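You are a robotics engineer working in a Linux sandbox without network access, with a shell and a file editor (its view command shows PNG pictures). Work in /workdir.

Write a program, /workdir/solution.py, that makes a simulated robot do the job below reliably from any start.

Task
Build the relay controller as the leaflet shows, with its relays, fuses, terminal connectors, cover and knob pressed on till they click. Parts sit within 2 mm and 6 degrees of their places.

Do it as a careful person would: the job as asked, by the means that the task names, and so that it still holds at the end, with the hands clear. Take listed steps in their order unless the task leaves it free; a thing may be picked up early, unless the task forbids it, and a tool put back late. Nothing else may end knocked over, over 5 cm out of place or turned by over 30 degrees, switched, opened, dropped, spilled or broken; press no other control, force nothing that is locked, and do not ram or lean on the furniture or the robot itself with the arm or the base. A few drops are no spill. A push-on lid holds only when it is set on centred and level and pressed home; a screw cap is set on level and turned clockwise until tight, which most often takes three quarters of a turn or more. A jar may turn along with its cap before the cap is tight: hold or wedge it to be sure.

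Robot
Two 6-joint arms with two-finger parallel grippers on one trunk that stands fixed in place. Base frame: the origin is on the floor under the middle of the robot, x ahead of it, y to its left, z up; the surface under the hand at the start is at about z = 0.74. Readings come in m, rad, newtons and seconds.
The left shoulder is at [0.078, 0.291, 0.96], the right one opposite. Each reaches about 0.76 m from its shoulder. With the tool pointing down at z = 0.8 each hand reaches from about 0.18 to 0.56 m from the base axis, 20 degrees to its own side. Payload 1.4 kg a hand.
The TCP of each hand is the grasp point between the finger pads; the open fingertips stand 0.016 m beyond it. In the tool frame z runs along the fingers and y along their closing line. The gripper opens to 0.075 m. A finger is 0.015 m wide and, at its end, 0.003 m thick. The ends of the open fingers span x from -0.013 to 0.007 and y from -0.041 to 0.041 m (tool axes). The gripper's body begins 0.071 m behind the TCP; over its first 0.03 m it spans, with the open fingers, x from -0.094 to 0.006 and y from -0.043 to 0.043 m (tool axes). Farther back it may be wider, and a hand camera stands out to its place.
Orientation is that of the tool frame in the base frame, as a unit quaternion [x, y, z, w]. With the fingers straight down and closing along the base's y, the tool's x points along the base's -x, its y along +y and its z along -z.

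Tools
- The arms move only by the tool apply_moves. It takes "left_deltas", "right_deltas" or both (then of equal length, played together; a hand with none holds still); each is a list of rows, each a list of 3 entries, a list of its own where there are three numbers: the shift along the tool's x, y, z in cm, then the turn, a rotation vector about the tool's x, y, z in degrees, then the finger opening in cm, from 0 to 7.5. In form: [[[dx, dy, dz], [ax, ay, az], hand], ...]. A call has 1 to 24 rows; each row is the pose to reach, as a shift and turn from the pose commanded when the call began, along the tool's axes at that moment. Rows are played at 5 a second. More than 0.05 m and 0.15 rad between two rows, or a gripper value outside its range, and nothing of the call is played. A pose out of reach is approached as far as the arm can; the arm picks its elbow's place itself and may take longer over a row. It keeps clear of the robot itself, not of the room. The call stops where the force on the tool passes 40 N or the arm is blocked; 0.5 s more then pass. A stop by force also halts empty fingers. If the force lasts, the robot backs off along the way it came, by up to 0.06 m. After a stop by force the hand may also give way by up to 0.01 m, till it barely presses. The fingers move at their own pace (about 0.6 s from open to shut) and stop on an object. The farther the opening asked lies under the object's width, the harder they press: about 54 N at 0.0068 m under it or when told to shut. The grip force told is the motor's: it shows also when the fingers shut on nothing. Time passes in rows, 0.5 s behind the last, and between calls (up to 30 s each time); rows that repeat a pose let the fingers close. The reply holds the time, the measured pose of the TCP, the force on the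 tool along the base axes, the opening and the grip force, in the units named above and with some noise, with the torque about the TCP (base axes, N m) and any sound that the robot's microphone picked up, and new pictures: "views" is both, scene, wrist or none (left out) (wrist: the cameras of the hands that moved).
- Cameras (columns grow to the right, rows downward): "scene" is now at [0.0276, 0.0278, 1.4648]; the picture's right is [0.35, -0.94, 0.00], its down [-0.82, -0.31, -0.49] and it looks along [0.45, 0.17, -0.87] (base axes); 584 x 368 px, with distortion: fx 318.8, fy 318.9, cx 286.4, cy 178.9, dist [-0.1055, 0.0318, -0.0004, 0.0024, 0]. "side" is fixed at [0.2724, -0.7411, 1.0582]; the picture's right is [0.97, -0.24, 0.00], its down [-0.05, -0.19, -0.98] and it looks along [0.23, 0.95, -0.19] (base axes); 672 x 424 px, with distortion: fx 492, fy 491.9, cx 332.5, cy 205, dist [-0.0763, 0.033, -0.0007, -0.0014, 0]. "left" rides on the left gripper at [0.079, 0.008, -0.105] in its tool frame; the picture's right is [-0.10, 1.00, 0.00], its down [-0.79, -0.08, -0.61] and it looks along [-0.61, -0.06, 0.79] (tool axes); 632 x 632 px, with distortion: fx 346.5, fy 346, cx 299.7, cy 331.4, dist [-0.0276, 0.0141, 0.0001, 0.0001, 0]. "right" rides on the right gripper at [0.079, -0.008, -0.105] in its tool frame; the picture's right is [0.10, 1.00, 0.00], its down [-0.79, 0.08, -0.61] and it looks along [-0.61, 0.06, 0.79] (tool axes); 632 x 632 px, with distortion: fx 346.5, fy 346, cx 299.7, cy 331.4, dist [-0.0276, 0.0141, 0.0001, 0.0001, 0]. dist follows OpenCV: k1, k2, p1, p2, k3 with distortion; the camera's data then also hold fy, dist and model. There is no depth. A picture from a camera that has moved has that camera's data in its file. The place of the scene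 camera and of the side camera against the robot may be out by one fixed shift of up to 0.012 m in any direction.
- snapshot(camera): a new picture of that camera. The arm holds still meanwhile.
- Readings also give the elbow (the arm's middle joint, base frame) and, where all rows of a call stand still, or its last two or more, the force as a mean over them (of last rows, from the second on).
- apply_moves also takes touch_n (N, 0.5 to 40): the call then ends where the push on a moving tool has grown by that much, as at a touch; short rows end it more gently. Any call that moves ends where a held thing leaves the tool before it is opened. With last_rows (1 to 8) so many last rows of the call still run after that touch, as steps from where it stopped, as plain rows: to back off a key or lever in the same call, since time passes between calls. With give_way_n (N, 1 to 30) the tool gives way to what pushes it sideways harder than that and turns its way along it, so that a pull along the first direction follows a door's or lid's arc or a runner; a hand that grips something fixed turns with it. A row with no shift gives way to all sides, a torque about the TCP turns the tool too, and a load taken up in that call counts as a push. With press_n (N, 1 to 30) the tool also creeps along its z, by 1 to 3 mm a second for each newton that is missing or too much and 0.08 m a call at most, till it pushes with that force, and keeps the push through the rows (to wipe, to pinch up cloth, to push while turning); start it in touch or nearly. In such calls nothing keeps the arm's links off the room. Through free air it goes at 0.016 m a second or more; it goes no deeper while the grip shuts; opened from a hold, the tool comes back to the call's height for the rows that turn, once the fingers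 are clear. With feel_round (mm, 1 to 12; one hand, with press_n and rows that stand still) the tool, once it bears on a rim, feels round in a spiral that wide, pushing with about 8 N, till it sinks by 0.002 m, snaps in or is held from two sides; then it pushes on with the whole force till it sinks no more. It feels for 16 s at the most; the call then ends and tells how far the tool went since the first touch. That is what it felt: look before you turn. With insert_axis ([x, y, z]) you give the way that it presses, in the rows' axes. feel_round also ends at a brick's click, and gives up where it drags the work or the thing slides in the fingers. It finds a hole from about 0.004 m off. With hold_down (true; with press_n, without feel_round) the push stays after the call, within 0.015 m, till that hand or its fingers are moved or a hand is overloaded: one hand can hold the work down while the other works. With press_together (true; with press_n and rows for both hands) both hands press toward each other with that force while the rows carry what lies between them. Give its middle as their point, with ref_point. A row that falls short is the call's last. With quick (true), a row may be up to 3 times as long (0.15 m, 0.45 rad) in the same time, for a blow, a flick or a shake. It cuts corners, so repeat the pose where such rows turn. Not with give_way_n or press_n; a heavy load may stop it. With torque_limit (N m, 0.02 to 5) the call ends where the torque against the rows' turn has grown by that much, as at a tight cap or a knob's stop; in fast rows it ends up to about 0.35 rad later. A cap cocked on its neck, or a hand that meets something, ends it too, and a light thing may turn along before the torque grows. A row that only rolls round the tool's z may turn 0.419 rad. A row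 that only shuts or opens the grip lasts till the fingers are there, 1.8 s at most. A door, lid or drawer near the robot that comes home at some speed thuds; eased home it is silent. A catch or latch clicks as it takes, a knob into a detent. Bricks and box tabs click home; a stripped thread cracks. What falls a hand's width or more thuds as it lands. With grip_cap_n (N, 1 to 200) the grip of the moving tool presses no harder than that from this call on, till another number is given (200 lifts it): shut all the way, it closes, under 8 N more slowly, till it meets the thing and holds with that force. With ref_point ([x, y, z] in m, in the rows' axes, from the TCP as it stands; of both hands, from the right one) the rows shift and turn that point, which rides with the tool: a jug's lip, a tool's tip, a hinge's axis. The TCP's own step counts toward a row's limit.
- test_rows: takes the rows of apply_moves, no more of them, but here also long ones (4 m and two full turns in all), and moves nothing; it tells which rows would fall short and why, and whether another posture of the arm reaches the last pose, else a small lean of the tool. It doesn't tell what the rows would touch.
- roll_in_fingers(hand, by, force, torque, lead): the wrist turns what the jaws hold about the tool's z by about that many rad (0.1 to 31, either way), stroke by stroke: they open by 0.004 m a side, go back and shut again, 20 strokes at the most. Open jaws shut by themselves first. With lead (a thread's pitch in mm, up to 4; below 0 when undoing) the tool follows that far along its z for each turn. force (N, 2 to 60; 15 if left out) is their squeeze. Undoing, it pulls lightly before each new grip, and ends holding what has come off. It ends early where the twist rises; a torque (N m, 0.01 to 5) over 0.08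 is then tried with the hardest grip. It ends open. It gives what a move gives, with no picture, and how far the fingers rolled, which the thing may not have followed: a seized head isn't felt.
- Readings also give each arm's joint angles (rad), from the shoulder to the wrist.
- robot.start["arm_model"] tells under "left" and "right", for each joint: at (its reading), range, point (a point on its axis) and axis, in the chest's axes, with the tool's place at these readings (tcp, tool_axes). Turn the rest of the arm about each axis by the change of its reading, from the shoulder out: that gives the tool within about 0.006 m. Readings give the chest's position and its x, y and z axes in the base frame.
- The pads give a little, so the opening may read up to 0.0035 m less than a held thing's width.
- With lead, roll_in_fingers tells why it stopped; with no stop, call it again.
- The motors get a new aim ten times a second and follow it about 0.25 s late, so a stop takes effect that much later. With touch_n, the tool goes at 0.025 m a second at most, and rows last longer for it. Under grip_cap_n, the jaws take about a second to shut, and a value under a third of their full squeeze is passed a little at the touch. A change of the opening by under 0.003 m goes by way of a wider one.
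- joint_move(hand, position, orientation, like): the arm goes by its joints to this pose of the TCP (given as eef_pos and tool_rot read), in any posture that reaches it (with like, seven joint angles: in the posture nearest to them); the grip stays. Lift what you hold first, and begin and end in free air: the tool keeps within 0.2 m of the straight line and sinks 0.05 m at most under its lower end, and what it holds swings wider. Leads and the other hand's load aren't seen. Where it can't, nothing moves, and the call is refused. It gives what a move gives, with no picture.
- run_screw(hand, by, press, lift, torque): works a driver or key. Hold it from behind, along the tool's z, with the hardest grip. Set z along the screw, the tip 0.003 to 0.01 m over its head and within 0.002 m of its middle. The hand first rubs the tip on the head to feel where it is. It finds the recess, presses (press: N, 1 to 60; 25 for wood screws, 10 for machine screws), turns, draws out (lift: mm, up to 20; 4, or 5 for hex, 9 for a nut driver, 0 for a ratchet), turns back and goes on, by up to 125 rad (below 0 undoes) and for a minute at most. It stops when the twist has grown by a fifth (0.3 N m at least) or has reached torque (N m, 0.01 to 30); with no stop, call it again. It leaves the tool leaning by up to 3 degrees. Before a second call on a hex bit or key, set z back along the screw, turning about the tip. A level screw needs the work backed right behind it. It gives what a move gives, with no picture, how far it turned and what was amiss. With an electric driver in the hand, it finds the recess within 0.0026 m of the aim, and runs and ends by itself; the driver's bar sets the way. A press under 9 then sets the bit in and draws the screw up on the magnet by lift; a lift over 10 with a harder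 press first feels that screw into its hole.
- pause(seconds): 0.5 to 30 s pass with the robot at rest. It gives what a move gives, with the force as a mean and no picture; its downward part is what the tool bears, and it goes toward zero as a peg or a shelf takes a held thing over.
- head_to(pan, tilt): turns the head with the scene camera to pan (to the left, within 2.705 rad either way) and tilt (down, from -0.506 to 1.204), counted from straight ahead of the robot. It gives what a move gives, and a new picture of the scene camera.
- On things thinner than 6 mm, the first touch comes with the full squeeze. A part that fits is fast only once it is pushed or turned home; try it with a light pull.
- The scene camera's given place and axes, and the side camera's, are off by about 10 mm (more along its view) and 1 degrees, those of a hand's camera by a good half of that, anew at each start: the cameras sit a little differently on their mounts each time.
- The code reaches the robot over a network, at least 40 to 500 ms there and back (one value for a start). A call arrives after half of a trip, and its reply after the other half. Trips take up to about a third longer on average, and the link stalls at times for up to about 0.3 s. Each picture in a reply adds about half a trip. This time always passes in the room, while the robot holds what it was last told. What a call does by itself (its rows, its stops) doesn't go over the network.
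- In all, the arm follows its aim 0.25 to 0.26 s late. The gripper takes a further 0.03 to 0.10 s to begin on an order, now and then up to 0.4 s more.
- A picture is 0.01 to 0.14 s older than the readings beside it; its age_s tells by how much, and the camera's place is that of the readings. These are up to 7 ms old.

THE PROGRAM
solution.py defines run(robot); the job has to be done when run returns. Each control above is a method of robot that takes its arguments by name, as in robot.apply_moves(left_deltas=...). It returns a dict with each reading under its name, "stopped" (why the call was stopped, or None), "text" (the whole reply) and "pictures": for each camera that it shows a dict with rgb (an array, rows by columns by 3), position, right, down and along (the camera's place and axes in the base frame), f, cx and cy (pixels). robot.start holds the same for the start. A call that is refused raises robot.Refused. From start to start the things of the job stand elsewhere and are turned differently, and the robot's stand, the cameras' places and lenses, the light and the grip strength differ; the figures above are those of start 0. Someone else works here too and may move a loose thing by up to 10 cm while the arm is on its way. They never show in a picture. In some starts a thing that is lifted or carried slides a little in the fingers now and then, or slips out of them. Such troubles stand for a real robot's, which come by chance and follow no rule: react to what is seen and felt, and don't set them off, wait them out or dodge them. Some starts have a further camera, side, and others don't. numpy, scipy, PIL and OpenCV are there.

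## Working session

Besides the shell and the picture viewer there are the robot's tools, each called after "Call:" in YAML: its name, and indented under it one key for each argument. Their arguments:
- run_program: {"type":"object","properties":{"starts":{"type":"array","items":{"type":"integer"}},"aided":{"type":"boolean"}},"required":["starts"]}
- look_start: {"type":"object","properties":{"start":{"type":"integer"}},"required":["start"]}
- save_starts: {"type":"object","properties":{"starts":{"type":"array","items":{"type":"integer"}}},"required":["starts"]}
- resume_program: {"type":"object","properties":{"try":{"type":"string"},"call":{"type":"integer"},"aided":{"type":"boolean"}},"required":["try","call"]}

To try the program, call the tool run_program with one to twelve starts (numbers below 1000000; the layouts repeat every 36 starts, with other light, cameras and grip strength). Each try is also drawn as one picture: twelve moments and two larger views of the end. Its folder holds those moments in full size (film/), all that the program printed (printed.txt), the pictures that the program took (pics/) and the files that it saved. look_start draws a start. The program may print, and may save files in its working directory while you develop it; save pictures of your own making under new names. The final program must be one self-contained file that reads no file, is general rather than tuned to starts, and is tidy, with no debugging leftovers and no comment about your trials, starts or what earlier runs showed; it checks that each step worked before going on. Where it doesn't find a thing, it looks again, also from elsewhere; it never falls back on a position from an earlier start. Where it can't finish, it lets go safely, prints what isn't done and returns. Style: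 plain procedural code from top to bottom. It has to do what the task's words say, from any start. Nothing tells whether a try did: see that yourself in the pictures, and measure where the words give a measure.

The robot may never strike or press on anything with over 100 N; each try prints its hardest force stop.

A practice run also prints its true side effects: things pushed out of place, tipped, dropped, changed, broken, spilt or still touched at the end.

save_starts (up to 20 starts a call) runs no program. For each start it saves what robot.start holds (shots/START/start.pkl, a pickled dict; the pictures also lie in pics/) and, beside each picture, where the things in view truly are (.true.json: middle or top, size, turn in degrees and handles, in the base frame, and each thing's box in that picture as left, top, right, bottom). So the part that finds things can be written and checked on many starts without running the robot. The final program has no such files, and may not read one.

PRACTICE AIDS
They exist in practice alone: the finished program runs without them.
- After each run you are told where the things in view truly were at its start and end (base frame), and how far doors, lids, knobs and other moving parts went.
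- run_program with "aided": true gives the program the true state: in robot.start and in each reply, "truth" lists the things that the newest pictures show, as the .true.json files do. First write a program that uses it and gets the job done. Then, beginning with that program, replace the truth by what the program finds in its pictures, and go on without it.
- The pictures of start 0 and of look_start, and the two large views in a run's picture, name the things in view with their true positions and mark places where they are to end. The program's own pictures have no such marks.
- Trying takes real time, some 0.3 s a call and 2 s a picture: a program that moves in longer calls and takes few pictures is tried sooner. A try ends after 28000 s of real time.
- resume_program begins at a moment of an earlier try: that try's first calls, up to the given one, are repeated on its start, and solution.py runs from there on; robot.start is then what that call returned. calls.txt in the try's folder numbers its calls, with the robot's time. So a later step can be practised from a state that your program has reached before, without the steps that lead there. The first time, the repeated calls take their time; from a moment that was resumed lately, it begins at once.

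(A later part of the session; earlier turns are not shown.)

View /workdir/v.png

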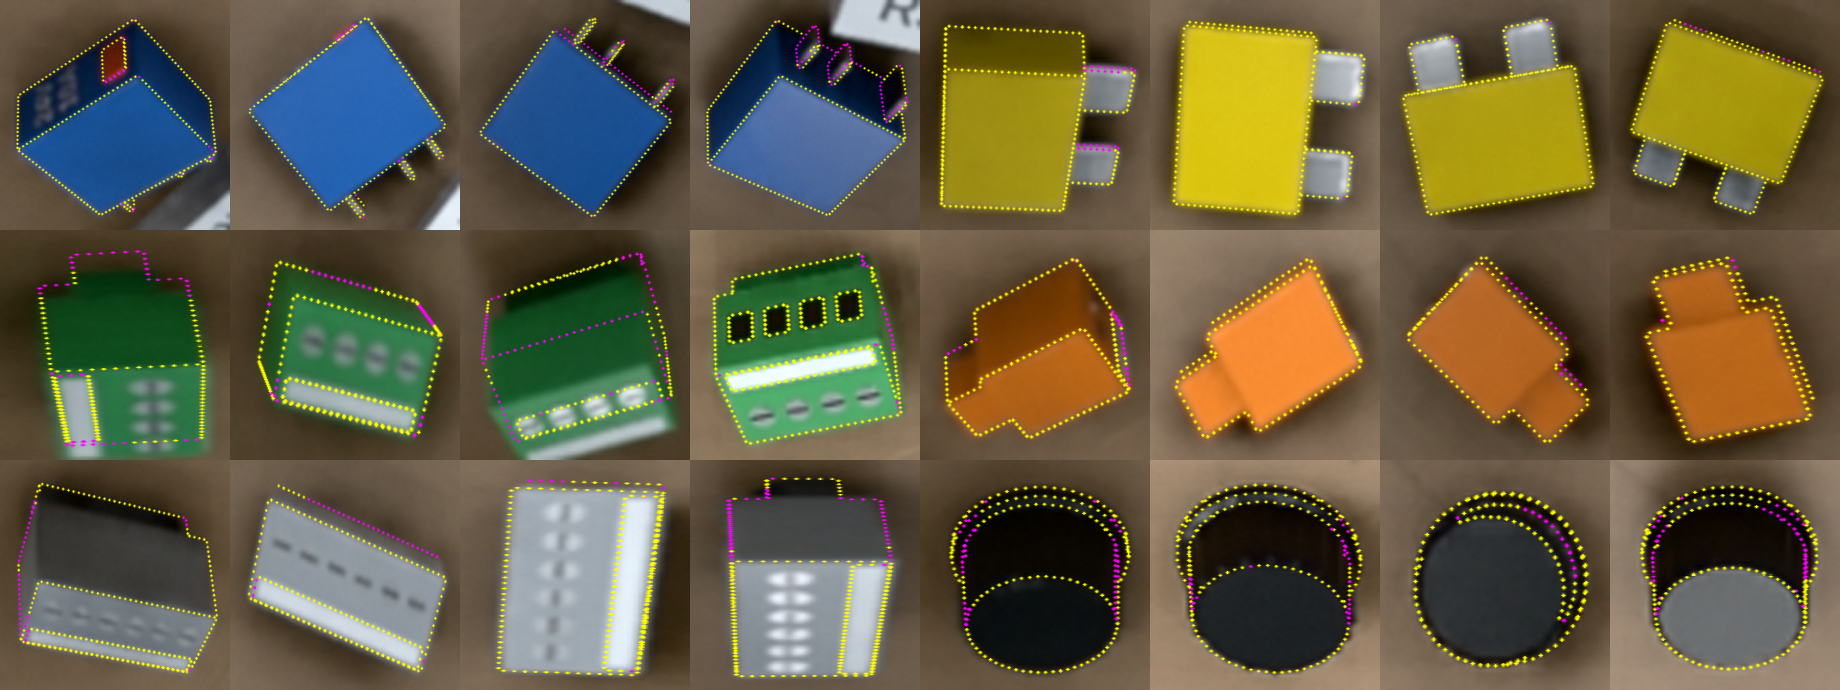

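```bash
cd /workdir; ls -la . dev tools runs; cat dev/kin.py dev/mv.py
```

```text
.:
total 308700
drwxr-xr-x  8 agent agent      4096 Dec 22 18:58 .
drwxr-xr-x 22 root  root       4096 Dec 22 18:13 ..
-rw-r--r--  1 agent agent 101864055 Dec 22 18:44 bfit.pkl
-rw-r--r--  1 agent agent 101936006 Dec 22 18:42 bviews.pkl
drwxr-xr-x  3 agent agent      4096 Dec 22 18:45 dev
-rw-r--r--  1 agent agent       588 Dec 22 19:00 ffit.pkl
-rw-r--r--  1 agent agent 107855168 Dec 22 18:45 hfit.pkl
-rw-r--r--  1 agent agent    127820 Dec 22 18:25 lay_a.png
-rw-r--r--  1 agent agent    101955 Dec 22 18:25 lay_b.png
drwxr-xr-x  2 agent agent      4096 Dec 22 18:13 pics
drwxr-xr-x 12 agent agent      4096 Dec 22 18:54 runs
drwxr-xr-x 38 agent agent      4096 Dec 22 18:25 shots
-rw-r--r--  1 agent agent       604 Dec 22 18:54 solution.py
drwxr-xr-x  3 agent agent      4096 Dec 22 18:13 start0
drwxr-xr-x  2 agent agent      4096 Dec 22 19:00 tools
-rw-r--r--  1 agent agent   1362796 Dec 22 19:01 v.png
-rw-r--r--  1 agent agent    635277 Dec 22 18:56 v2.png
-rw-r--r--  1 agent agent   2164937 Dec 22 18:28 v3.png

dev:
total 40
drwxr-xr-x 3 agent agent  4096 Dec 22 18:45 .
drwxr-xr-x 8 agent agent  4096 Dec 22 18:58 ..
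drwxr-xr-x 2 agent agent  4096 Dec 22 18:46 __pycache__
-rw-r--r-- 1 agent agent  2496 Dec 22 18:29 kin.py
-rw-r--r-- 1 agent agent  5157 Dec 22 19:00 mod0.py
-rw-r--r-- 1 agent agent  1795 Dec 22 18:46 mv.py
-rw-r--r-- 1 agent agent 11773 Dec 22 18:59 vis.py

runs:
total 48
drwxr-xr-x 12 agent agent 4096 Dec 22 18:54 .
drwxr-xr-x  8 agent agent 4096 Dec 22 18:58 ..
drwxr-xr-x  3 agent agent 4096 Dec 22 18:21 002_start1
drwxr-xr-x  4 agent agent 4096 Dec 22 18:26 004_start0
drwxr-xr-x  4 agent agent 4096 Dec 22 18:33 005_start24
drwxr-xr-x  4 agent agent 4096 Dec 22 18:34 005_start7
drwxr-xr-x  4 agent agent 4096 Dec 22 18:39 006_start7
drwxr-xr-x  4 agent agent 4096 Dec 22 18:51 007_start14
drwxr-xr-x  4 agent agent 4096 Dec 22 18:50 007_start24
drwxr-xr-x  4 agent agent 4096 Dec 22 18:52 007_start30
drwxr-xr-x  4 agent agent 4096 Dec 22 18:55 008_start0
drwxr-xr-x  4 agent agent 4096 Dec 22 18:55 008_start24

tools:
total 48
drwxr-xr-x 2 agent agent 4096 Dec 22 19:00 .
drwxr-xr-x 8 agent agent 4096 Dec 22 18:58 ..
-rw-r--r-- 1 agent agent  850 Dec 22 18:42 b1.py
-rw-r--r-- 1 agent agent  694 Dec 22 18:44 b2.py
-rw-r--r-- 1 agent agent 1436 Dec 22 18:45 b3.py
-rw-r--r-- 1 agent agent 1139 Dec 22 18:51 c1.py
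-rw-r--r-- 1 agent agent 2366 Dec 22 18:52 c2.py
-rw-r--r-- 1 agent agent 3225 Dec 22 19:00 f1.py
-rw-r--r-- 1 agent agent 1790 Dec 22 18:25 lay.py
-rw-r--r-- 1 agent agent  734 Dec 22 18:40 mont.py
-rw-r--r-- 1 agent agent 2889 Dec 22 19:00 s1.py
-rw-r--r-- 1 agent agent  310 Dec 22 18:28 z.py
import numpy as np, pickle
from scipy.spatial.transform import Rotation as Rot
def rot(ax,deg): return Rot.from_euler(ax,deg,degrees=True).as_matrix()
def frame(R=None,p=(0,0,0)):
    T=np.eye(4)
    if R is not None: T[:3,:3]=R
    T[:3,3]=p
    return T
inv=np.linalg.inv
DOWN=np.diag([-1.,1,-1])
def ori(yaw,pitch=0,roll=0): return rot('z',yaw)@rot('y',-pitch)@rot('x',roll)@DOWN
def tool(r,h): return frame(Rot.from_quat(r[h+'_tool_rot']).as_matrix(),r[h+'_eef_pos'])
def campose(p):
    R=np.array([p['right'],p['down'],p['along']]).T
    return frame(Rot.from_matrix(R).as_matrix(),p['position'])
SIDE={'left':1,'right':-1}
LO=np.array([-2.583,-1.535,0.035,-1.535,0.035,-2.059]);HI=np.array([3.019,2.059,3.054,1.535,3.106,2.059])
L1=0.264;L2=np.hypot(.245,.06);A2=np.arctan2(.06,.245)
def ik(h,T):
    s=SIDE[h];R=T[:3,:3]
    W=T[:3,3]-R@np.array([0.044,0,0.1665])-np.array([0.06,0.3*s,0.96])
    az=np.arctan2(W[1],W[0]);Rl=rot('z',-np.degrees(az))@R
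    z=Rl[:,2]
    pit=np.arctan2(z[0],-z[2]); side=np.arcsin(np.clip(z[1],-1,1))
    r=np.hypot(W[0],W[1])-0.02-0.074*np.sin(pit);hh=W[2]+0.074*np.cos(pit)
    d=np.hypot(r,hh);c=(d*d-L1*L1-L2*L2)/(2*L1*L2)
    if abs(c)>1: return None
    e=np.arccos(c);q2=np.arctan2(r,hh)-np.arctan2(L2*np.sin(e),L1+L2*np.cos(e))
    q3=e+A2;q4=np.pi-pit-q2-q3
    R0=rot('y',-np.degrees(pit))@rot('x',np.degrees(side))
    M=R0.T@Rl@DOWN
    roll=np.arctan2(M[1,0],M[0,0])
    return np.array([-s*az,q2,q3,q4,np.pi/2+s*side,s*roll])
def fk(h,q,frames=False):
    s=SIDE[h];d=np.degrees(q)
    F=[frame(rot('z',-s*d[0]),[0.06,0.3*s,0.96])]
    F.append(F[-1]@frame(rot('y',d[1]),[0.02,0,0]))
    F.append(F[-1]@frame(rot('y',d[2]),[0,0,L1]))
    F.append(F[-1]@frame(rot('y',d[3]-180),[-.06,0,.245]))
    F.append(F[-1]@frame(rot('x',s*(d[4]-90)),[0,0,-.074]))
    F.append(F[-1]@frame(rot('z',s*d[5])))
    T=F[-1]@frame(DOWN,[-0.044,0,-0.1665])
    return (T,F) if frames else T
def margin(h,T):
    q=ik(h,T)
    if q is None: return -1
    return min((q-LO).min(),(HI-q).min(),q[2]-A2-0.15)
def joints(r,h): return np.delete(np.array(r[h+'_joint angles']),2)
if __name__=='__main__':
    for s in range(6):
        st=pickle.load(open(f'/workdir/shots/{s}/start.pkl','rb'))
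        for h in SIDE:
            T=tool(st,h);q=joints(st,h)
            print(np.round(ik(h,T)-q,3),np.round((fk(h,q)-T)[:3,3]*1000,1),np.round(Rot.from_matrix(fk(h,q)[:3,:3].T@T[:3,:3]).as_rotvec(degrees=True),2), np.round((inv(T)@campose(st['pictures'][h]))[:3,3],4))
from kin import *
class Arm:
    def __init__(s,robot):
        s.robot=robot;s.r=robot.start;s.cmd={h:tool(s.r,h) for h in SIDE};s.gap={h:7.5 for h in SIDE};s.log=[]
    def rows(s,h,poses,gap=None,**kw):
        if gap is not None: s.gap[h]=gap
        for i in range(0,len(poses),24):
            ch=poses[i:i+24];Ti=inv(s.cmd[h])
            rows=[[((Ti@T)[:3,3]*100).tolist(),Rot.from_matrix((Ti@T)[:3,:3]).as_rotvec(degrees=True).tolist(),s.gap[h]] for T in ch]
            s.r=s.robot.apply_moves(**{h+'_deltas':rows},**kw);s.cmd[h]=ch[-1]
            short=[k for k in s.r if 'out of reach' in k]
            if s.r['stopped'] or short:
                print('NOTE',s.r['stopped'],[s.r[k] for k in short]);s.cmd[h]=tool(s.r,h);break
        return s.r
    def go(s,h,T,step=0.04,hold=2,line=False,**kw):
        A=s.cmd[h]
        if line:
            w=Rot.from_matrix(A[:3,:3].T@T[:3,:3]).as_rotvec()
            f=lambda t:frame(A[:3,:3]@Rot.from_rotvec(w*t).as_matrix(),A[:3,3]+(T[:3,3]-A[:3,3])*t)
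        else:
            qa,qb=ik(h,A),ik(h,T)
            def f(t):
                X=fk(h,qa+(qb-qa)*t);X[2,3]=max(X[2,3],A[2,3]+(T[2,3]-A[2,3])*t);return X
        n=1
        while True:
            P=[f(t) for t in np.linspace(0,1,n+1)]
            if all(np.linalg.norm(a[:3,3]-b[:3,3])<step and Rot.from_matrix(a[:3,:3].T@b[:3,:3]).magnitude()<0.14 for a,b in zip(P,P[1:])): break
            n+=1
        return s.rows(h,P[1:-1]+[T]*(1+hold),**kw)
    def snap(s,cam,tag=None):
        p=s.robot.snapshot(camera=cam)
        s.log.append(dict(tag=tag,cam=cam,pic=p['pictures'][cam],r={k:v for k,v in s.r.items() if k not in('pictures','text')},cmd={h:s.cmd[h].copy() for h in SIDE}))
        return p['pictures'][cam]
    def save(s): pickle.dump(s.log,open('log.pkl','wb'))
```

```bash
cd /workdir; cat dev/vis.py; cat dev/mod0.py
```

```text
import numpy as np, cv2
from scipy.spatial import ConvexHull
from scipy.spatial.transform import Rotation
inv=np.linalg.inv
def rot(axis, degrees): return Rotation.from_euler(axis, degrees, degrees=True).as_matrix()
def frame(R=np.eye(3), p=(0,0,0)):
    T=np.eye(4);T[:3,:3]=R;T[:3,3]=p;return T
def shift(x,y,z): return frame(p=(x,y,z))
def carry(T,X): return np.asarray(X,float)@T[:3,:3].T+T[:3,3]
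def twist(v): return frame(Rotation.from_rotvec(v[3:]).as_matrix(),v[:3])
def untwist(T): return np.r_[T[:3,3],Rotation.from_matrix(T[:3,:3]).as_rotvec()]
def unit(v): return v/(np.linalg.norm(v,axis=-1,keepdims=True)+1e-12)
TABLE=np.array([150.,125,102])
def block(x0,x1,y0,y1,z0,z1,colour,sharp=True):
    return np.array([(x,y,z) for x in (x0,x1) for y in (y0,y1) for z in (z0,z1)],float),colour,sharp
def drum(x,y,r0,r1,z0,z1,colour,sharp=True,n=20):
    a=np.arange(n)*2*np.pi/n
    return np.array([(x+r*np.cos(t),y+r*np.sin(t),z) for r,z in ((r0,z0),(r1,z1)) for t in a]),colour,sharp
def body(solids,pitch=2.0,counts=None):
    planes,starts,P,D,owner,cn=[],[],[],[],[],[]
    for i,(V,colour,sharp) in enumerate(solids):
        eq=ConvexHull(V).equations
        on=np.abs(V@eq[:,:3].T+eq[:,3])<1e-6
        _,first=np.unique(on,axis=1,return_index=True)
        eq,on=eq[first],on[:,first].astype(int)
        starts.append(sum(map(len,planes)));planes.append(eq)
        for a,b in zip(*np.nonzero(np.triu(on@on.T>=2,1)*sharp)):
            L=np.linalg.norm(V[b]-V[a]);n=int(L/pitch+0.4) if counts is None else counts[len(cn)]
            cn.append(n)
            for t in (np.arange(n)+.5)/max(n,1):
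                P.append(V[a]+(V[b]-V[a])*t);D.append((V[b]-V[a])/L);owner.append(i)
    return dict(planes=np.vstack(planes),starts=np.array(starts),colours=np.array([s[1] for s in solids],float),P=np.array(P),D=np.array(D),owner=np.array(owner),counts=cn,solids=solids,corners=np.vstack([s[0] for s in solids]))
def project(view,X):
    x,y=X[...,0]/X[...,2],X[...,1]/X[...,2]
    k1,k2,p1,p2,k3=view['dist'];r=x*x+y*y;g=1+r*(k1+r*(k2+r*k3))
    return np.stack([(x*g+2*p1*x*y+p2*(r+2*x*x))*view['f']+view['cx'],(y*g+p1*(r+2*y*y)+2*p2*x*y)*view['fy']+view['cy']],-1)
def rays(view,uv):
    uv=np.asarray(uv,float);X=np.zeros(uv.shape[:-1]+(3,));X[...,2]=1
    for _ in range(6): X[...,:2]+=(uv-project(view,X))/view['f']
    return X
def cast(bodies,dirs):
    """depth, colour, normal, body index of the first surface along each ray; poses are in the camera frame"""
    n=len(dirs);depth=np.full(n,1e6);colour=np.tile(TABLE,(n,1));normal=np.zeros((n,3));who=np.full(n,-1);part=np.full(n,-1)
    for k,(B,T) in enumerate(bodies):
        N=(B['planes'][:,:3]@T[:3,:3].T);off=B['planes'][:,3]-N@T[:3,3]
        ends=np.r_[B['starts'][1:],len(N)]
        for i,(a,b) in enumerate(zip(B['starts'],ends)):
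            V=carry(T,B['solids'][i][0])
            if V[:,2].max()<1: continue
            idx=np.arange(n)
            if V[:,2].min()>1:
                V=V[:,:2]/V[:,2:];lo,hi=V.min(0),V.max(0)
                idx=np.nonzero((dirs[:,0]>lo[0])&(dirs[:,0]<hi[0])&(dirs[:,1]>lo[1])&(dirs[:,1]<hi[1]))[0]
            if not len(idx): continue
            den=dirs[idx]@N[a:b].T;t=-off[a:b]/(den+1e-12)
            enter=np.where(den<0,t,-1e9);face=enter.argmax(1);t0=enter.max(1)
            hit=(t0<np.where(den>=0,t,1e9).min(1))&(t0>0)&(t0<depth[idx])
            j=idx[hit];depth[j]=t0[hit];colour[j]=B['colours'][i];normal[j]=N[a:b][face[hit]];who[j]=k;part[j]=i
    return depth,colour,normal,who,part
def shaded(colour,normal,who,up):
    return colour*np.where(who<0,1,0.65+0.35*np.maximum(normal@up,-.3))[:,None]
def sample(img,uv):
    uv=np.asarray(uv,np.float32);s=uv.shape[:-1]
    flat=uv.reshape(-1,2);pad=-len(flat)%512
    flat=np.vstack([flat,np.zeros((pad,2),np.float32)]).reshape(-1,512,2)
    out=cv2.remap(img,flat,None,cv2.INTER_LINEAR,borderMode=cv2.BORDER_REPLICATE)
    return out.reshape((-1,)+img.shape[2:])[:int(np.prod(s))].reshape(s+img.shape[2:])
def make_view(pic):
    v={k:pic[k] for k in('f','fy','cx','cy','dist')}
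    rgb=pic['rgb'].astype(np.float32);s=rgb[::4,::4].reshape(-1,3)+1
    rg,gb=np.log(s[:,0]/s[:,1]),np.log(s[:,1]/s[:,2])
    m=(rg>0.08)&(rg<0.36)&(gb>0.02)&(gb<0.42)&(s[:,0]>50)
    v['img']=rgb*(TABLE/np.median(s[m],0)).astype(np.float32) if m.sum()>200 else rgb
    v['rgb']=pic['rgb']
    v['read']=frame(Rotation.from_matrix(np.array([pic['right'],pic['down'],pic['along']]).T).as_matrix(),np.array(pic['position'])*1000)
    return v
def visible_edges(view,B,T,others,up,side=0.8):
    X=carry(T,B['P']);idx=np.nonzero(X[:,2]>20)[0];X=X[idx]
    uv=project(view,X);h,w=view['img'].shape[:2]
    ok=(uv[:,0]>6)&(uv[:,0]<w-7)&(uv[:,1]>6)&(uv[:,1]<h-7)&(np.abs(X[:,:2]).max(1)<1.4*X[:,2])
    idx,X,uv=idx[ok],X[ok],uv[ok]
    t=project(view,X+B['D'][idx]@T[:3,:3].T*0.1)-uv
    span=np.linalg.norm(t,axis=1)*10*X[:,2]/view['f']
    t=unit(t);nrm=np.c_[-t[:,1],t[:,0]];n=len(X)
    bodies=[(B,T)]+list(others)
    d,c,nn,who,part=cast(bodies,np.vstack([X/X[:,2:],rays(view,uv+side*nrm),rays(view,uv-side*nrm)]))
    c=shaded(c,nn,who,up)
    seen=(d[:n]>X[:,2]-0.15)&(span>0.3)&((who[n:2*n]==0)|(who[2*n:]==0))
    step=c[n:2*n]-c[2*n:]
    seen&=np.linalg.norm(step,axis=1)>12
    return idx[seen],uv[seen],nrm[seen],step[seen],np.minimum(span[seen],1)
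def find_edges(view,uv,nrm,step,reach):
    s=np.arange(-reach-1,reach+1.01,0.5);tan=np.c_[nrm[:,1],-nrm[:,0]]
    prof=sum(sample(view['img'],uv[:,None]+s[None,:,None]*nrm[:,None]+k*tan[:,None]) for k in(-1.2,0,1.2))/3
    grad=prof[:,3:]-prof[:,:-3];s=(s[3:]+s[:-3])/2
    e=unit(step-0.6*step.mean(1,keepdims=True))
    g=np.einsum('nsc,nc->ns',grad,e)
    peak=np.zeros(g.shape,bool);peak[:,1:-1]=(g[:,1:-1]>=g[:,2:])&(g[:,1:-1]>g[:,:-2])
    want=np.einsum('nc,nc->n',step,e)*0.45
    score=np.where(peak,np.minimum(g,1.0*want[:,None]+0.2*g),0)*np.exp(-0.5*(s/(0.8*reach))**2)
    j=score.argmax(1).clip(1,len(s)-2);i=np.arange(len(j))
    a,b,c=g[i,j-1],g[i,j],g[i,j+1]
    at=s[j]+0.5*np.clip(0.5*(a-c)/np.minimum(a-2*b+c,-1e-6),-1,1)
    weight=np.where(peak[i,j]&(b>np.maximum(2.5,0.2*want)),np.minimum(b/15,1),0)
    return uv+at[:,None]*nrm,weight
def jacobian(view,T,P,nrm):
    X=carry(T,P);z=X[:,2]
    g=np.c_[nrm,-(nrm*X[:,:2]).sum(1)/z]*view['f']/z[:,None]@T[:3,:3]
    return np.c_[g,np.cross(P,g)]
def fit(view,B,T,others=(),up=None,reaches=(8,4,2.5,2),prior=None,sigma=(30,30,30,15,15,15)):
    prior=T if prior is None else prior
    info=np.diag(1/np.r_[sigma[:3],np.radians(sigma[3:])]**2)
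    up=-inv(view['read'])[:3,2]*-1 if up is None else up
    res=dict(T=T,found=0,n=0)
    for reach in reaches:
        idx,uv,nrm,step,span=visible_edges(view,B,T,others,up)
        if len(idx)<6: return res
        at,w0=find_edges(view,uv,nrm,step,reach);P=B['P'][idx]
        for scale in np.geomspace(reach,max(0.5,reach/5),6):
            r=((at-project(view,carry(T,P)))*nrm).sum(1)
            w=w0*span/(1+(r/scale)**2)**2
            J=jacobian(view,T,P,nrm);H=(J.T*w)@J+info
            T=T@twist(np.linalg.solve(H,(J.T*w)@r-info@untwist(inv(prior)@T)))
    good=(w0>0)&(np.abs(r)<1)
    return dict(T=T,found=good.mean(),n=int(good.sum()),idx=idx,at=at,nrm=nrm,w=w,w0=w0,r=r,H=H,rms=np.sqrt((w*r*r).sum()/(w.sum()+1e-9)))
def draw(view,B,T,res=None,s=3,others=(),pad=12):
    uv=project(view,carry(T,B['corners']));h,w=view['rgb'].shape[:2]
    lo=np.clip(uv.min(0)-pad,0,[w-20,h-20]).astype(int);hi=np.clip(uv.max(0)+pad,lo+20,[w,h]).astype(int)
    im=cv2.resize(view['rgb'][lo[1]:hi[1],lo[0]:hi[0],::-1],None,fx=s,fy=s,interpolation=cv2.INTER_CUBIC)
    idx,uv,nrm,step,span=visible_edges(view,B,T,others,inv(view['read'])[:3,2])
    good=dict(zip(res['idx'],(res['w0']>0)&(abs(res['r'])<1))) if res and 'idx' in res else {}
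    for i,p in zip(idx,uv):
        cv2.circle(im,tuple((((p-lo+.5)*s-.5)*8).astype(int)),9,(0,255,255) if good.get(i,True) else (255,0,255),-1,cv2.LINE_AA,3)
    return im
def rectify(view,T,z,x0,x1,y0,y1,s):
    x,y=np.meshgrid(np.arange(x0*s,x1*s)/s,np.arange(y1*s,y0*s,-1)/s)
    uv=project(view,carry(T,np.stack([x,y,x*0+z],-1))).astype(np.float32)
    return cv2.remap(view['rgb'][:,:,::-1].copy(),uv,None,cv2.INTER_CUBIC)
def grid(im,x0,x1,y0,y1,s,step=10):
    for x in range(int(np.ceil(x0/step))*step,int(x1),step):
        for y in range(int(np.ceil(y0/step))*step,int(y1),step):
            cv2.drawMarker(im,(int((x-x0)*s),int((y1-y)*s)),(255,0,255),cv2.MARKER_CROSS,5)
        cv2.putText(im,str(x),(int((x-x0)*s)-8,12),0,.4,(255,255,0))
    for y in range(int(np.ceil(y0/step))*step,int(y1),step): cv2.putText(im,str(y),(0,int((y1-y)*s)+4),0,.4,(255,255,0))
    return im
def tint(rgb):
    L=np.log(np.maximum(rgb,0)+12.0)
    return np.stack([L[...,0]-L[...,1],(L[...,0]+L[...,1])/2-L[...,2],0.45*L.mean(-1)],-1).astype(np.float32)
def slide(view,B,T,others=(),span=50,step=3):
    up=inv(view['read'])[:3,2]
    uv=project(view,carry(T,B['corners']));h,w=view['img'].shape[:2]
    lo=np.maximum(uv.min(0)-10,0);hi=np.minimum(uv.max(0)+10,[w,h])
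    g=max(2,np.sqrt(np.prod(hi-lo)/2500))
    uv=np.stack(np.meshgrid(np.arange(lo[0],hi[0],g),np.arange(lo[1],hi[1],g)),-1).reshape(-1,2)
    d,c,n,who,_=cast([(B,T)]+list(others),rays(view,uv))
    want=tint(shaded(c,n,who,up))
    F=cv2.GaussianBlur(tint(view['img']),(0,0),step/2)
    s=np.arange(-span,span+1,step);S=np.stack(np.meshgrid(s,s),-1).reshape(-1,2)
    got=sample(F,uv[None]+S[:,None])
    cost=np.minimum(((got-want)**2).sum(-1),0.15).mean(1)
    m=uv.mean(0);a,b=unit(rays(view,np.array([m,m+S[cost.argmin()]])))
    return frame(Rotation.from_rotvec(np.cross(a,b)).as_matrix())@T
def refine_model(make,p,data,free,rounds=3,reaches=(3,2),pitch=2.0,verbose=True,sig=1.0):
    """data: list of [view,T,others]; fits the shape parameters p and every pose"""
    p=dict(p);p0=dict(p)
    for it in range(rounds):
        B=body(make(p),pitch);dP=[]
        for k in free:
            q=dict(p);q[k]+=0.01;dP.append((body(make(q),pitch,B['counts'])['P']-B['P'])/0.01)
        H=np.eye(len(free))/sig**2;g=np.array([p0[k]-p[k] for k in free])/sig**2;st=[]
        for d in data:
            r=fit(d[0],B,d[1],d[2],reaches=reaches);d[1]=r['T'];st.append(f"{r['found']:.2f}/{r['rms']:.2f}")
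            J=jacobian(d[0],d[1],B['P'][r['idx']],r['nrm'])
            K=np.stack([(J[:,:3]*x[r['idx']]).sum(1) for x in dP],1);w=r['w']*4
            Hi=inv((J.T*w)@J+np.eye(6)*1e-3);JK=(J.T*w)@K
            H+=(K.T*w)@K-JK.T@Hi@JK;g+=(K.T*w)@r['r']-JK.T@Hi@((J.T*w)@r['r'])
        dx=np.linalg.solve(H,g)
        for k,x in zip(free,dx): p[k]+=x
    if verbose: print(st);print(', '.join(f'{k}={p[k]:.2f}±{s:.2f}' for k,s in zip(free,np.sqrt(np.diag(inv(H))))))
    return p
def search(view,B,T,poses,others=(),reach=3,keep=3,points=160):
    idx,uv,nrm,step,span=visible_edges(view,B,T,others,inv(view['read'])[:3,2],side=1.5)
    if len(idx)<6: return [T]
    k=np.unique(np.linspace(0,len(idx)-1,points).astype(int));idx,nrm,step=idx[k],nrm[k],step[k]
    img=cv2.GaussianBlur(view['img'],(0,0),reach/2.5)
    uv=project(view,np.einsum('kij,nj->kni',poses[:,:3,:3],B['P'][idx])+poses[:,None,:3,3])
    e=unit(step-0.6*step.mean(1,keepdims=True));want=(step*e).sum(1)
    g=((sample(img,uv+reach*nrm)-sample(img,uv-reach*nrm))*e).sum(-1)
    score=np.clip(g/np.maximum(want,20),-0.3,0.7).mean(1)
    best=[]
    for _ in range(keep):
        i=score.argmax();best.append(poses[i])
        score[np.abs(uv-uv[i]).max((1,2))<2*reach]=-9
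    return best
def lattice(*axes): return np.stack(np.meshgrid(*axes,indexing='ij'),-1).reshape(-1,len(axes))
def twists(V):
    T=np.tile(np.eye(4),(len(V),1,1));T[:,:3,3]=V[:,:3]
    if V.shape[1]>3: T[:,:3,:3]=Rotation.from_rotvec(V[:,3:],degrees=True).as_matrix()
    return T
from vis import *
PCB=(35,115,85);BLACK=(55,58,66);SLOT=(8,8,10);GREEN=(75,175,100);ORANGE=(235,130,45);GREY=(175,180,188);YELLOW=(225,195,50);RED=(205,45,35)
def well(x,y,a,b,wall,z0,z1,c):
    return [block(x-a,x-a+wall,y-b,y+b,z0,z1,c),block(x+a-wall,x+a,y-b,y+b,z0,z1,c),block(x-a+wall,x+a-wall,y-b,y-b+wall,z0,z1,c),block(x-a+wall,x+a-wall,y+b-wall,y+b,z0,z1,c)]
def patch(x,y,a,b,z,c): return block(x-a,x+a,y-b,y+b,z,z+0.05,c)
bp=dict(rx=-66.4,rp=20.7,ra=9.65,rb=16.9,rh=12,rw=1.5,rf=8,s1=-9.6,s2=-2.5,s3=10,sa=2.9,sb=4.8,sw=.6,fx=19.7,fp=17,fa=7.3,fb=17,fh=12,ff=8,fs=8,fl=4.4,gx=-46.6,gp=46,gy=-41,ga=12.7,gb=6.6,gh=9,gw=2.2,ox=-47,oy=41,oa=7.7,yx=29,ya=18,ex=63,ea=8,eh=10,sr=3,sh=54.4,mx=-75,my=-35,ma=3.8,py=-21,pa=4.8,pb=2.7,hx=-75,hy=-44,cx=-12.5,cy=36.5,ca=6.8,ch=1.5)
def board(p):
    globals().update({'_'+k:v for k,v in p.items()})
    S=[block(-80,80,-50,50,-1.6,0,PCB)]
    for i in range(4):
        x=_rx+i*_rp;S+=well(x,0,_ra,_rb,_rw,0,_rh,BLACK)+[block(x-_ra+_rw,x+_ra-_rw,-_rb+_rw,_rb-_rw,0,_rf,BLACK,False)]
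        S+=[patch(x,_s1,_sa,_sw,_rf,SLOT),patch(x,_s2,_sa,_sw,_rf,SLOT),patch(x,_s3,_sb,_sw,_rf,SLOT)]
    for i,c in enumerate((YELLOW,RED)):
        x=_fx+i*_fp;S+=well(x,0,_fa,_fb,_rw,0,_fh,BLACK)+[block(x-_fa+_rw,x+_fa-_rw,-_fb+_rw,_fb-_rw,0,_ff,BLACK,False)]
        S+=[patch(x,-_fs,_sw,_fl,_ff,SLOT),patch(x,_fs,_sw,_fl,_ff,SLOT),patch(x,_py,_pa,_pb,0,c)]
    for i in range(3): S+=well(_gx+i*_gp,_gy,_ga,_gb,_gw,0,_gh,GREEN)
    S+=well(_ox,_oy,_oa,_gb,_gw,0,_gh,ORANGE)+well(_yx,_oy,_ya,_gb,_gw,0,_gh,GREY)
    S+=[block(_ex-_ea,_ex+_ea,-_ea,_ea,0,_eh,(170,170,172)),drum(_ex,0,_sr,_sr,_eh,_sh,(25,28,32),n=12),patch(_mx,_my,_ma,_ma,0,YELLOW),block(_cx-_ca,_cx+_ca,_cy-_ca,_cy+_ca,0,_ch,(45,45,48))]
    return S
SHELL=(200,203,205);NAVY=(40,70,115)
hp=dict(L=89,W=54,H=16,li=80.5,wi=50.5,fl=2,r1=44,r2=15,rw=1.3,rh=8,gi=86,go=90,gw=30,gh=22,ci=82,cw=27.5,mx=-85,my=-42,ma=2.5,mb=8)
def housing(p):
    globals().update({'_'+k:v for k,v in p.items()})
    S=[block(-_li,_li,-_wi,_wi,0,_fl,SHELL,False)]
    for s in(-1,1):
        S+=[block(*sorted((s*_li,s*_L)),-_W,_W,0,_H,SHELL),block(-_li,_li,*sorted((s*_wi,s*_W)),0,_H,SHELL)]
        S+=[block(-_li,_li,s*r-_rw,s*r+_rw,_fl,_rh,SHELL) for r in(_r1,_r2)]
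        S+=[block(*sorted((s*_gi,s*_go)),-_cw,_cw,_H,_gh,SHELL)]+[block(*sorted((s*_ci,s*_go)),*sorted((t*_cw,t*_gw)),_H,_gh,SHELL) for t in(-1,1)]
    return S+[patch(_mx,_my,_ma,_mb,_H,YELLOW)]
cp=dict(L=85,W=27,H=37,l0=-79,l1=27,lw=21,hx=63,hr=4,rr=15)
def cover(p):
    globals().update({'_'+k:v for k,v in p.items()})
    return [block(-_L,_L,-_W,_W,0,_H,(215,220,225)),block(_l0,_l1,-_lw,_lw,_H,_H+.05,NAVY),drum(_hx,0,_hr,_hr,_H,_H+.05,(25,20,20),n=12)]

bp.update(rx=-66,rp=21,ra=9.8,rb=17.2,rh=10.7,rw=1.3,rf=6.9,s1=-10,s2=-3,s3=10,sa=2.93,sb=4.93,sw=.8,fx=20,fp=17,fa=7.3,fb=17.2,fh=12.6,ff=8.85,fs=8,fl=4.45,gx=-46,gp=46,gy=-41,ga=12.75,gb=6.64,gh=7.7,gw=2.4,ox=-46,oy=41,oa=7.75,yx=30,ya=17.85,ex=63,ea=7.9,eh=10.7,sr=2.9,sh=53.5,mx=-74,my=-35,ma=4.1,py=-20.85,pa=4.7,pb=2.6,cx=-12,cy=37.2,ca=7,ch=.6)
hp.update(L=89.9,H=15.3,li=79.4,wi=49.7,fl=3.3,r1=44,r2=15,rw=1.5,rh=8.1,gi=85.1,go=90.3,gw=30.7,gh=20.4,ci=81.1,cw=27.1,mx=-85.7,my=-41.4,ma=2.75,mb=8.9)
cp.update(W=27.05,H=36.5,l0=-79.8,l1=27,lw=20.55,hx=63,hr=4.55)
DARK=(38,38,40)
fp=dict(tz=11,xf0=3.5,xf1=5,xb0=-2,xb1=-4,xb2=-17,xb3=-33,xb4=-60,yo0=1.6,yo1=2.8,yo2=7.5,yo3=17,yo4=24,yi0=.3,yi2=.3,yi3=1,yi4=2,xf2=5.3,xf3=5.6,xf4=6,z1=3,z2=22,z3=40,z4=58)
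def fingers(p,gap):
    Z=[p['tz']]+[p['tz']-p[f'z{i}'] for i in(1,2,3,4)]
    yi=[p['yi0'],0,p['yi2'],p['yi3'],p['yi4']]
    S=[]
    for s in(-1,1):
        ring=[[(p[f'xf{i}'],s*(gap/2+yi[i]),Z[i]),(p[f'xf{i}'],s*(gap/2+p[f'yo{i}']),Z[i]),(p[f'xb{i}'],s*(gap/2+yi[i]),Z[i])] for i in range(5)]
        S+=[(np.array(ring[i]+ring[i+1],float),DARK,i<3) for i in range(4)]
    return S
BLUE=(35,85,165);STEEL=(175,175,178);WHITE=(215,215,215);LEAF=(55,150,75);AMBER=(225,120,40);ASH=(150,153,156);LEMON=(215,190,25);TAB=(215,75,35);HOLE=(25,25,25)
rp=dict(a=7,b=14.5,z0=6.5,H=32,p1=-10,p2=-3,p3=10,pa=2.4,pb=4.5,pt=.45,ta=3.5,t0=-12,t1=-7)
def relay(p):
    globals().update({'_'+k:v for k,v in p.items()})
    return [block(-_a,_a,-_b,_b,_z0,_H,BLUE),block(-_ta,_ta,_t0,_t1,_H,_H+.3,TAB)]+[block(-w,w,y-_pt,y+_pt,0,_z0,STEEL) for y,w in((_p1,_pa),(_p2,_pa),(_p3,_pb))]
up_=dict(a=4.5,b=14.5,z0=8,H=29,py=8,pw=4,pt=.4)
def fuse(p,c=LEMON):
    globals().update({'_'+k:v for k,v in p.items()})
    return [block(-_a,_a,-_b,_b,_z0,_H,c)]+[block(-_pt,_pt,s*_py-_pw,s*_py+_pw,0,_z0,STEEL) for s in(-1,1)]
kp=dict(a=11.5,b=7,z0=7.5,H=24,fi=1.8,f0=-3.5,f1=3.5,li=.8,l0=-6.3,l1=-3.5,h0=11,h1=19,hw=1.5)
def plug(p,n=4,c=LEAF):
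    globals().update({'_'+k:v for k,v in p.items()});a=_a+(n-4)*2.54
    return [block(-a,a,-_b,_b,_z0,_H,c),block(-a+_fi,a-_fi,_f0,_f1,0,_z0,c),block(-a+_li,a-_li,_l0,_l1,_H,_H+.05,WHITE)]+[block(x-_hw,x+_hw,-_b-.05,-_b,_h0,_h1,HOLE) for x in (np.arange(n)-(n-1)/2)*5.08]
np_=dict(r0=11,z1=2,r1=10,r2=9,H=16)
def knob(p):
    globals().update({'_'+k:v for k,v in p.items()})
    return [drum(0,0,_r0,_r0,0,_z1,(25,25,27)),drum(0,0,_r1,_r2,_z1,_H,(25,25,27))]
```

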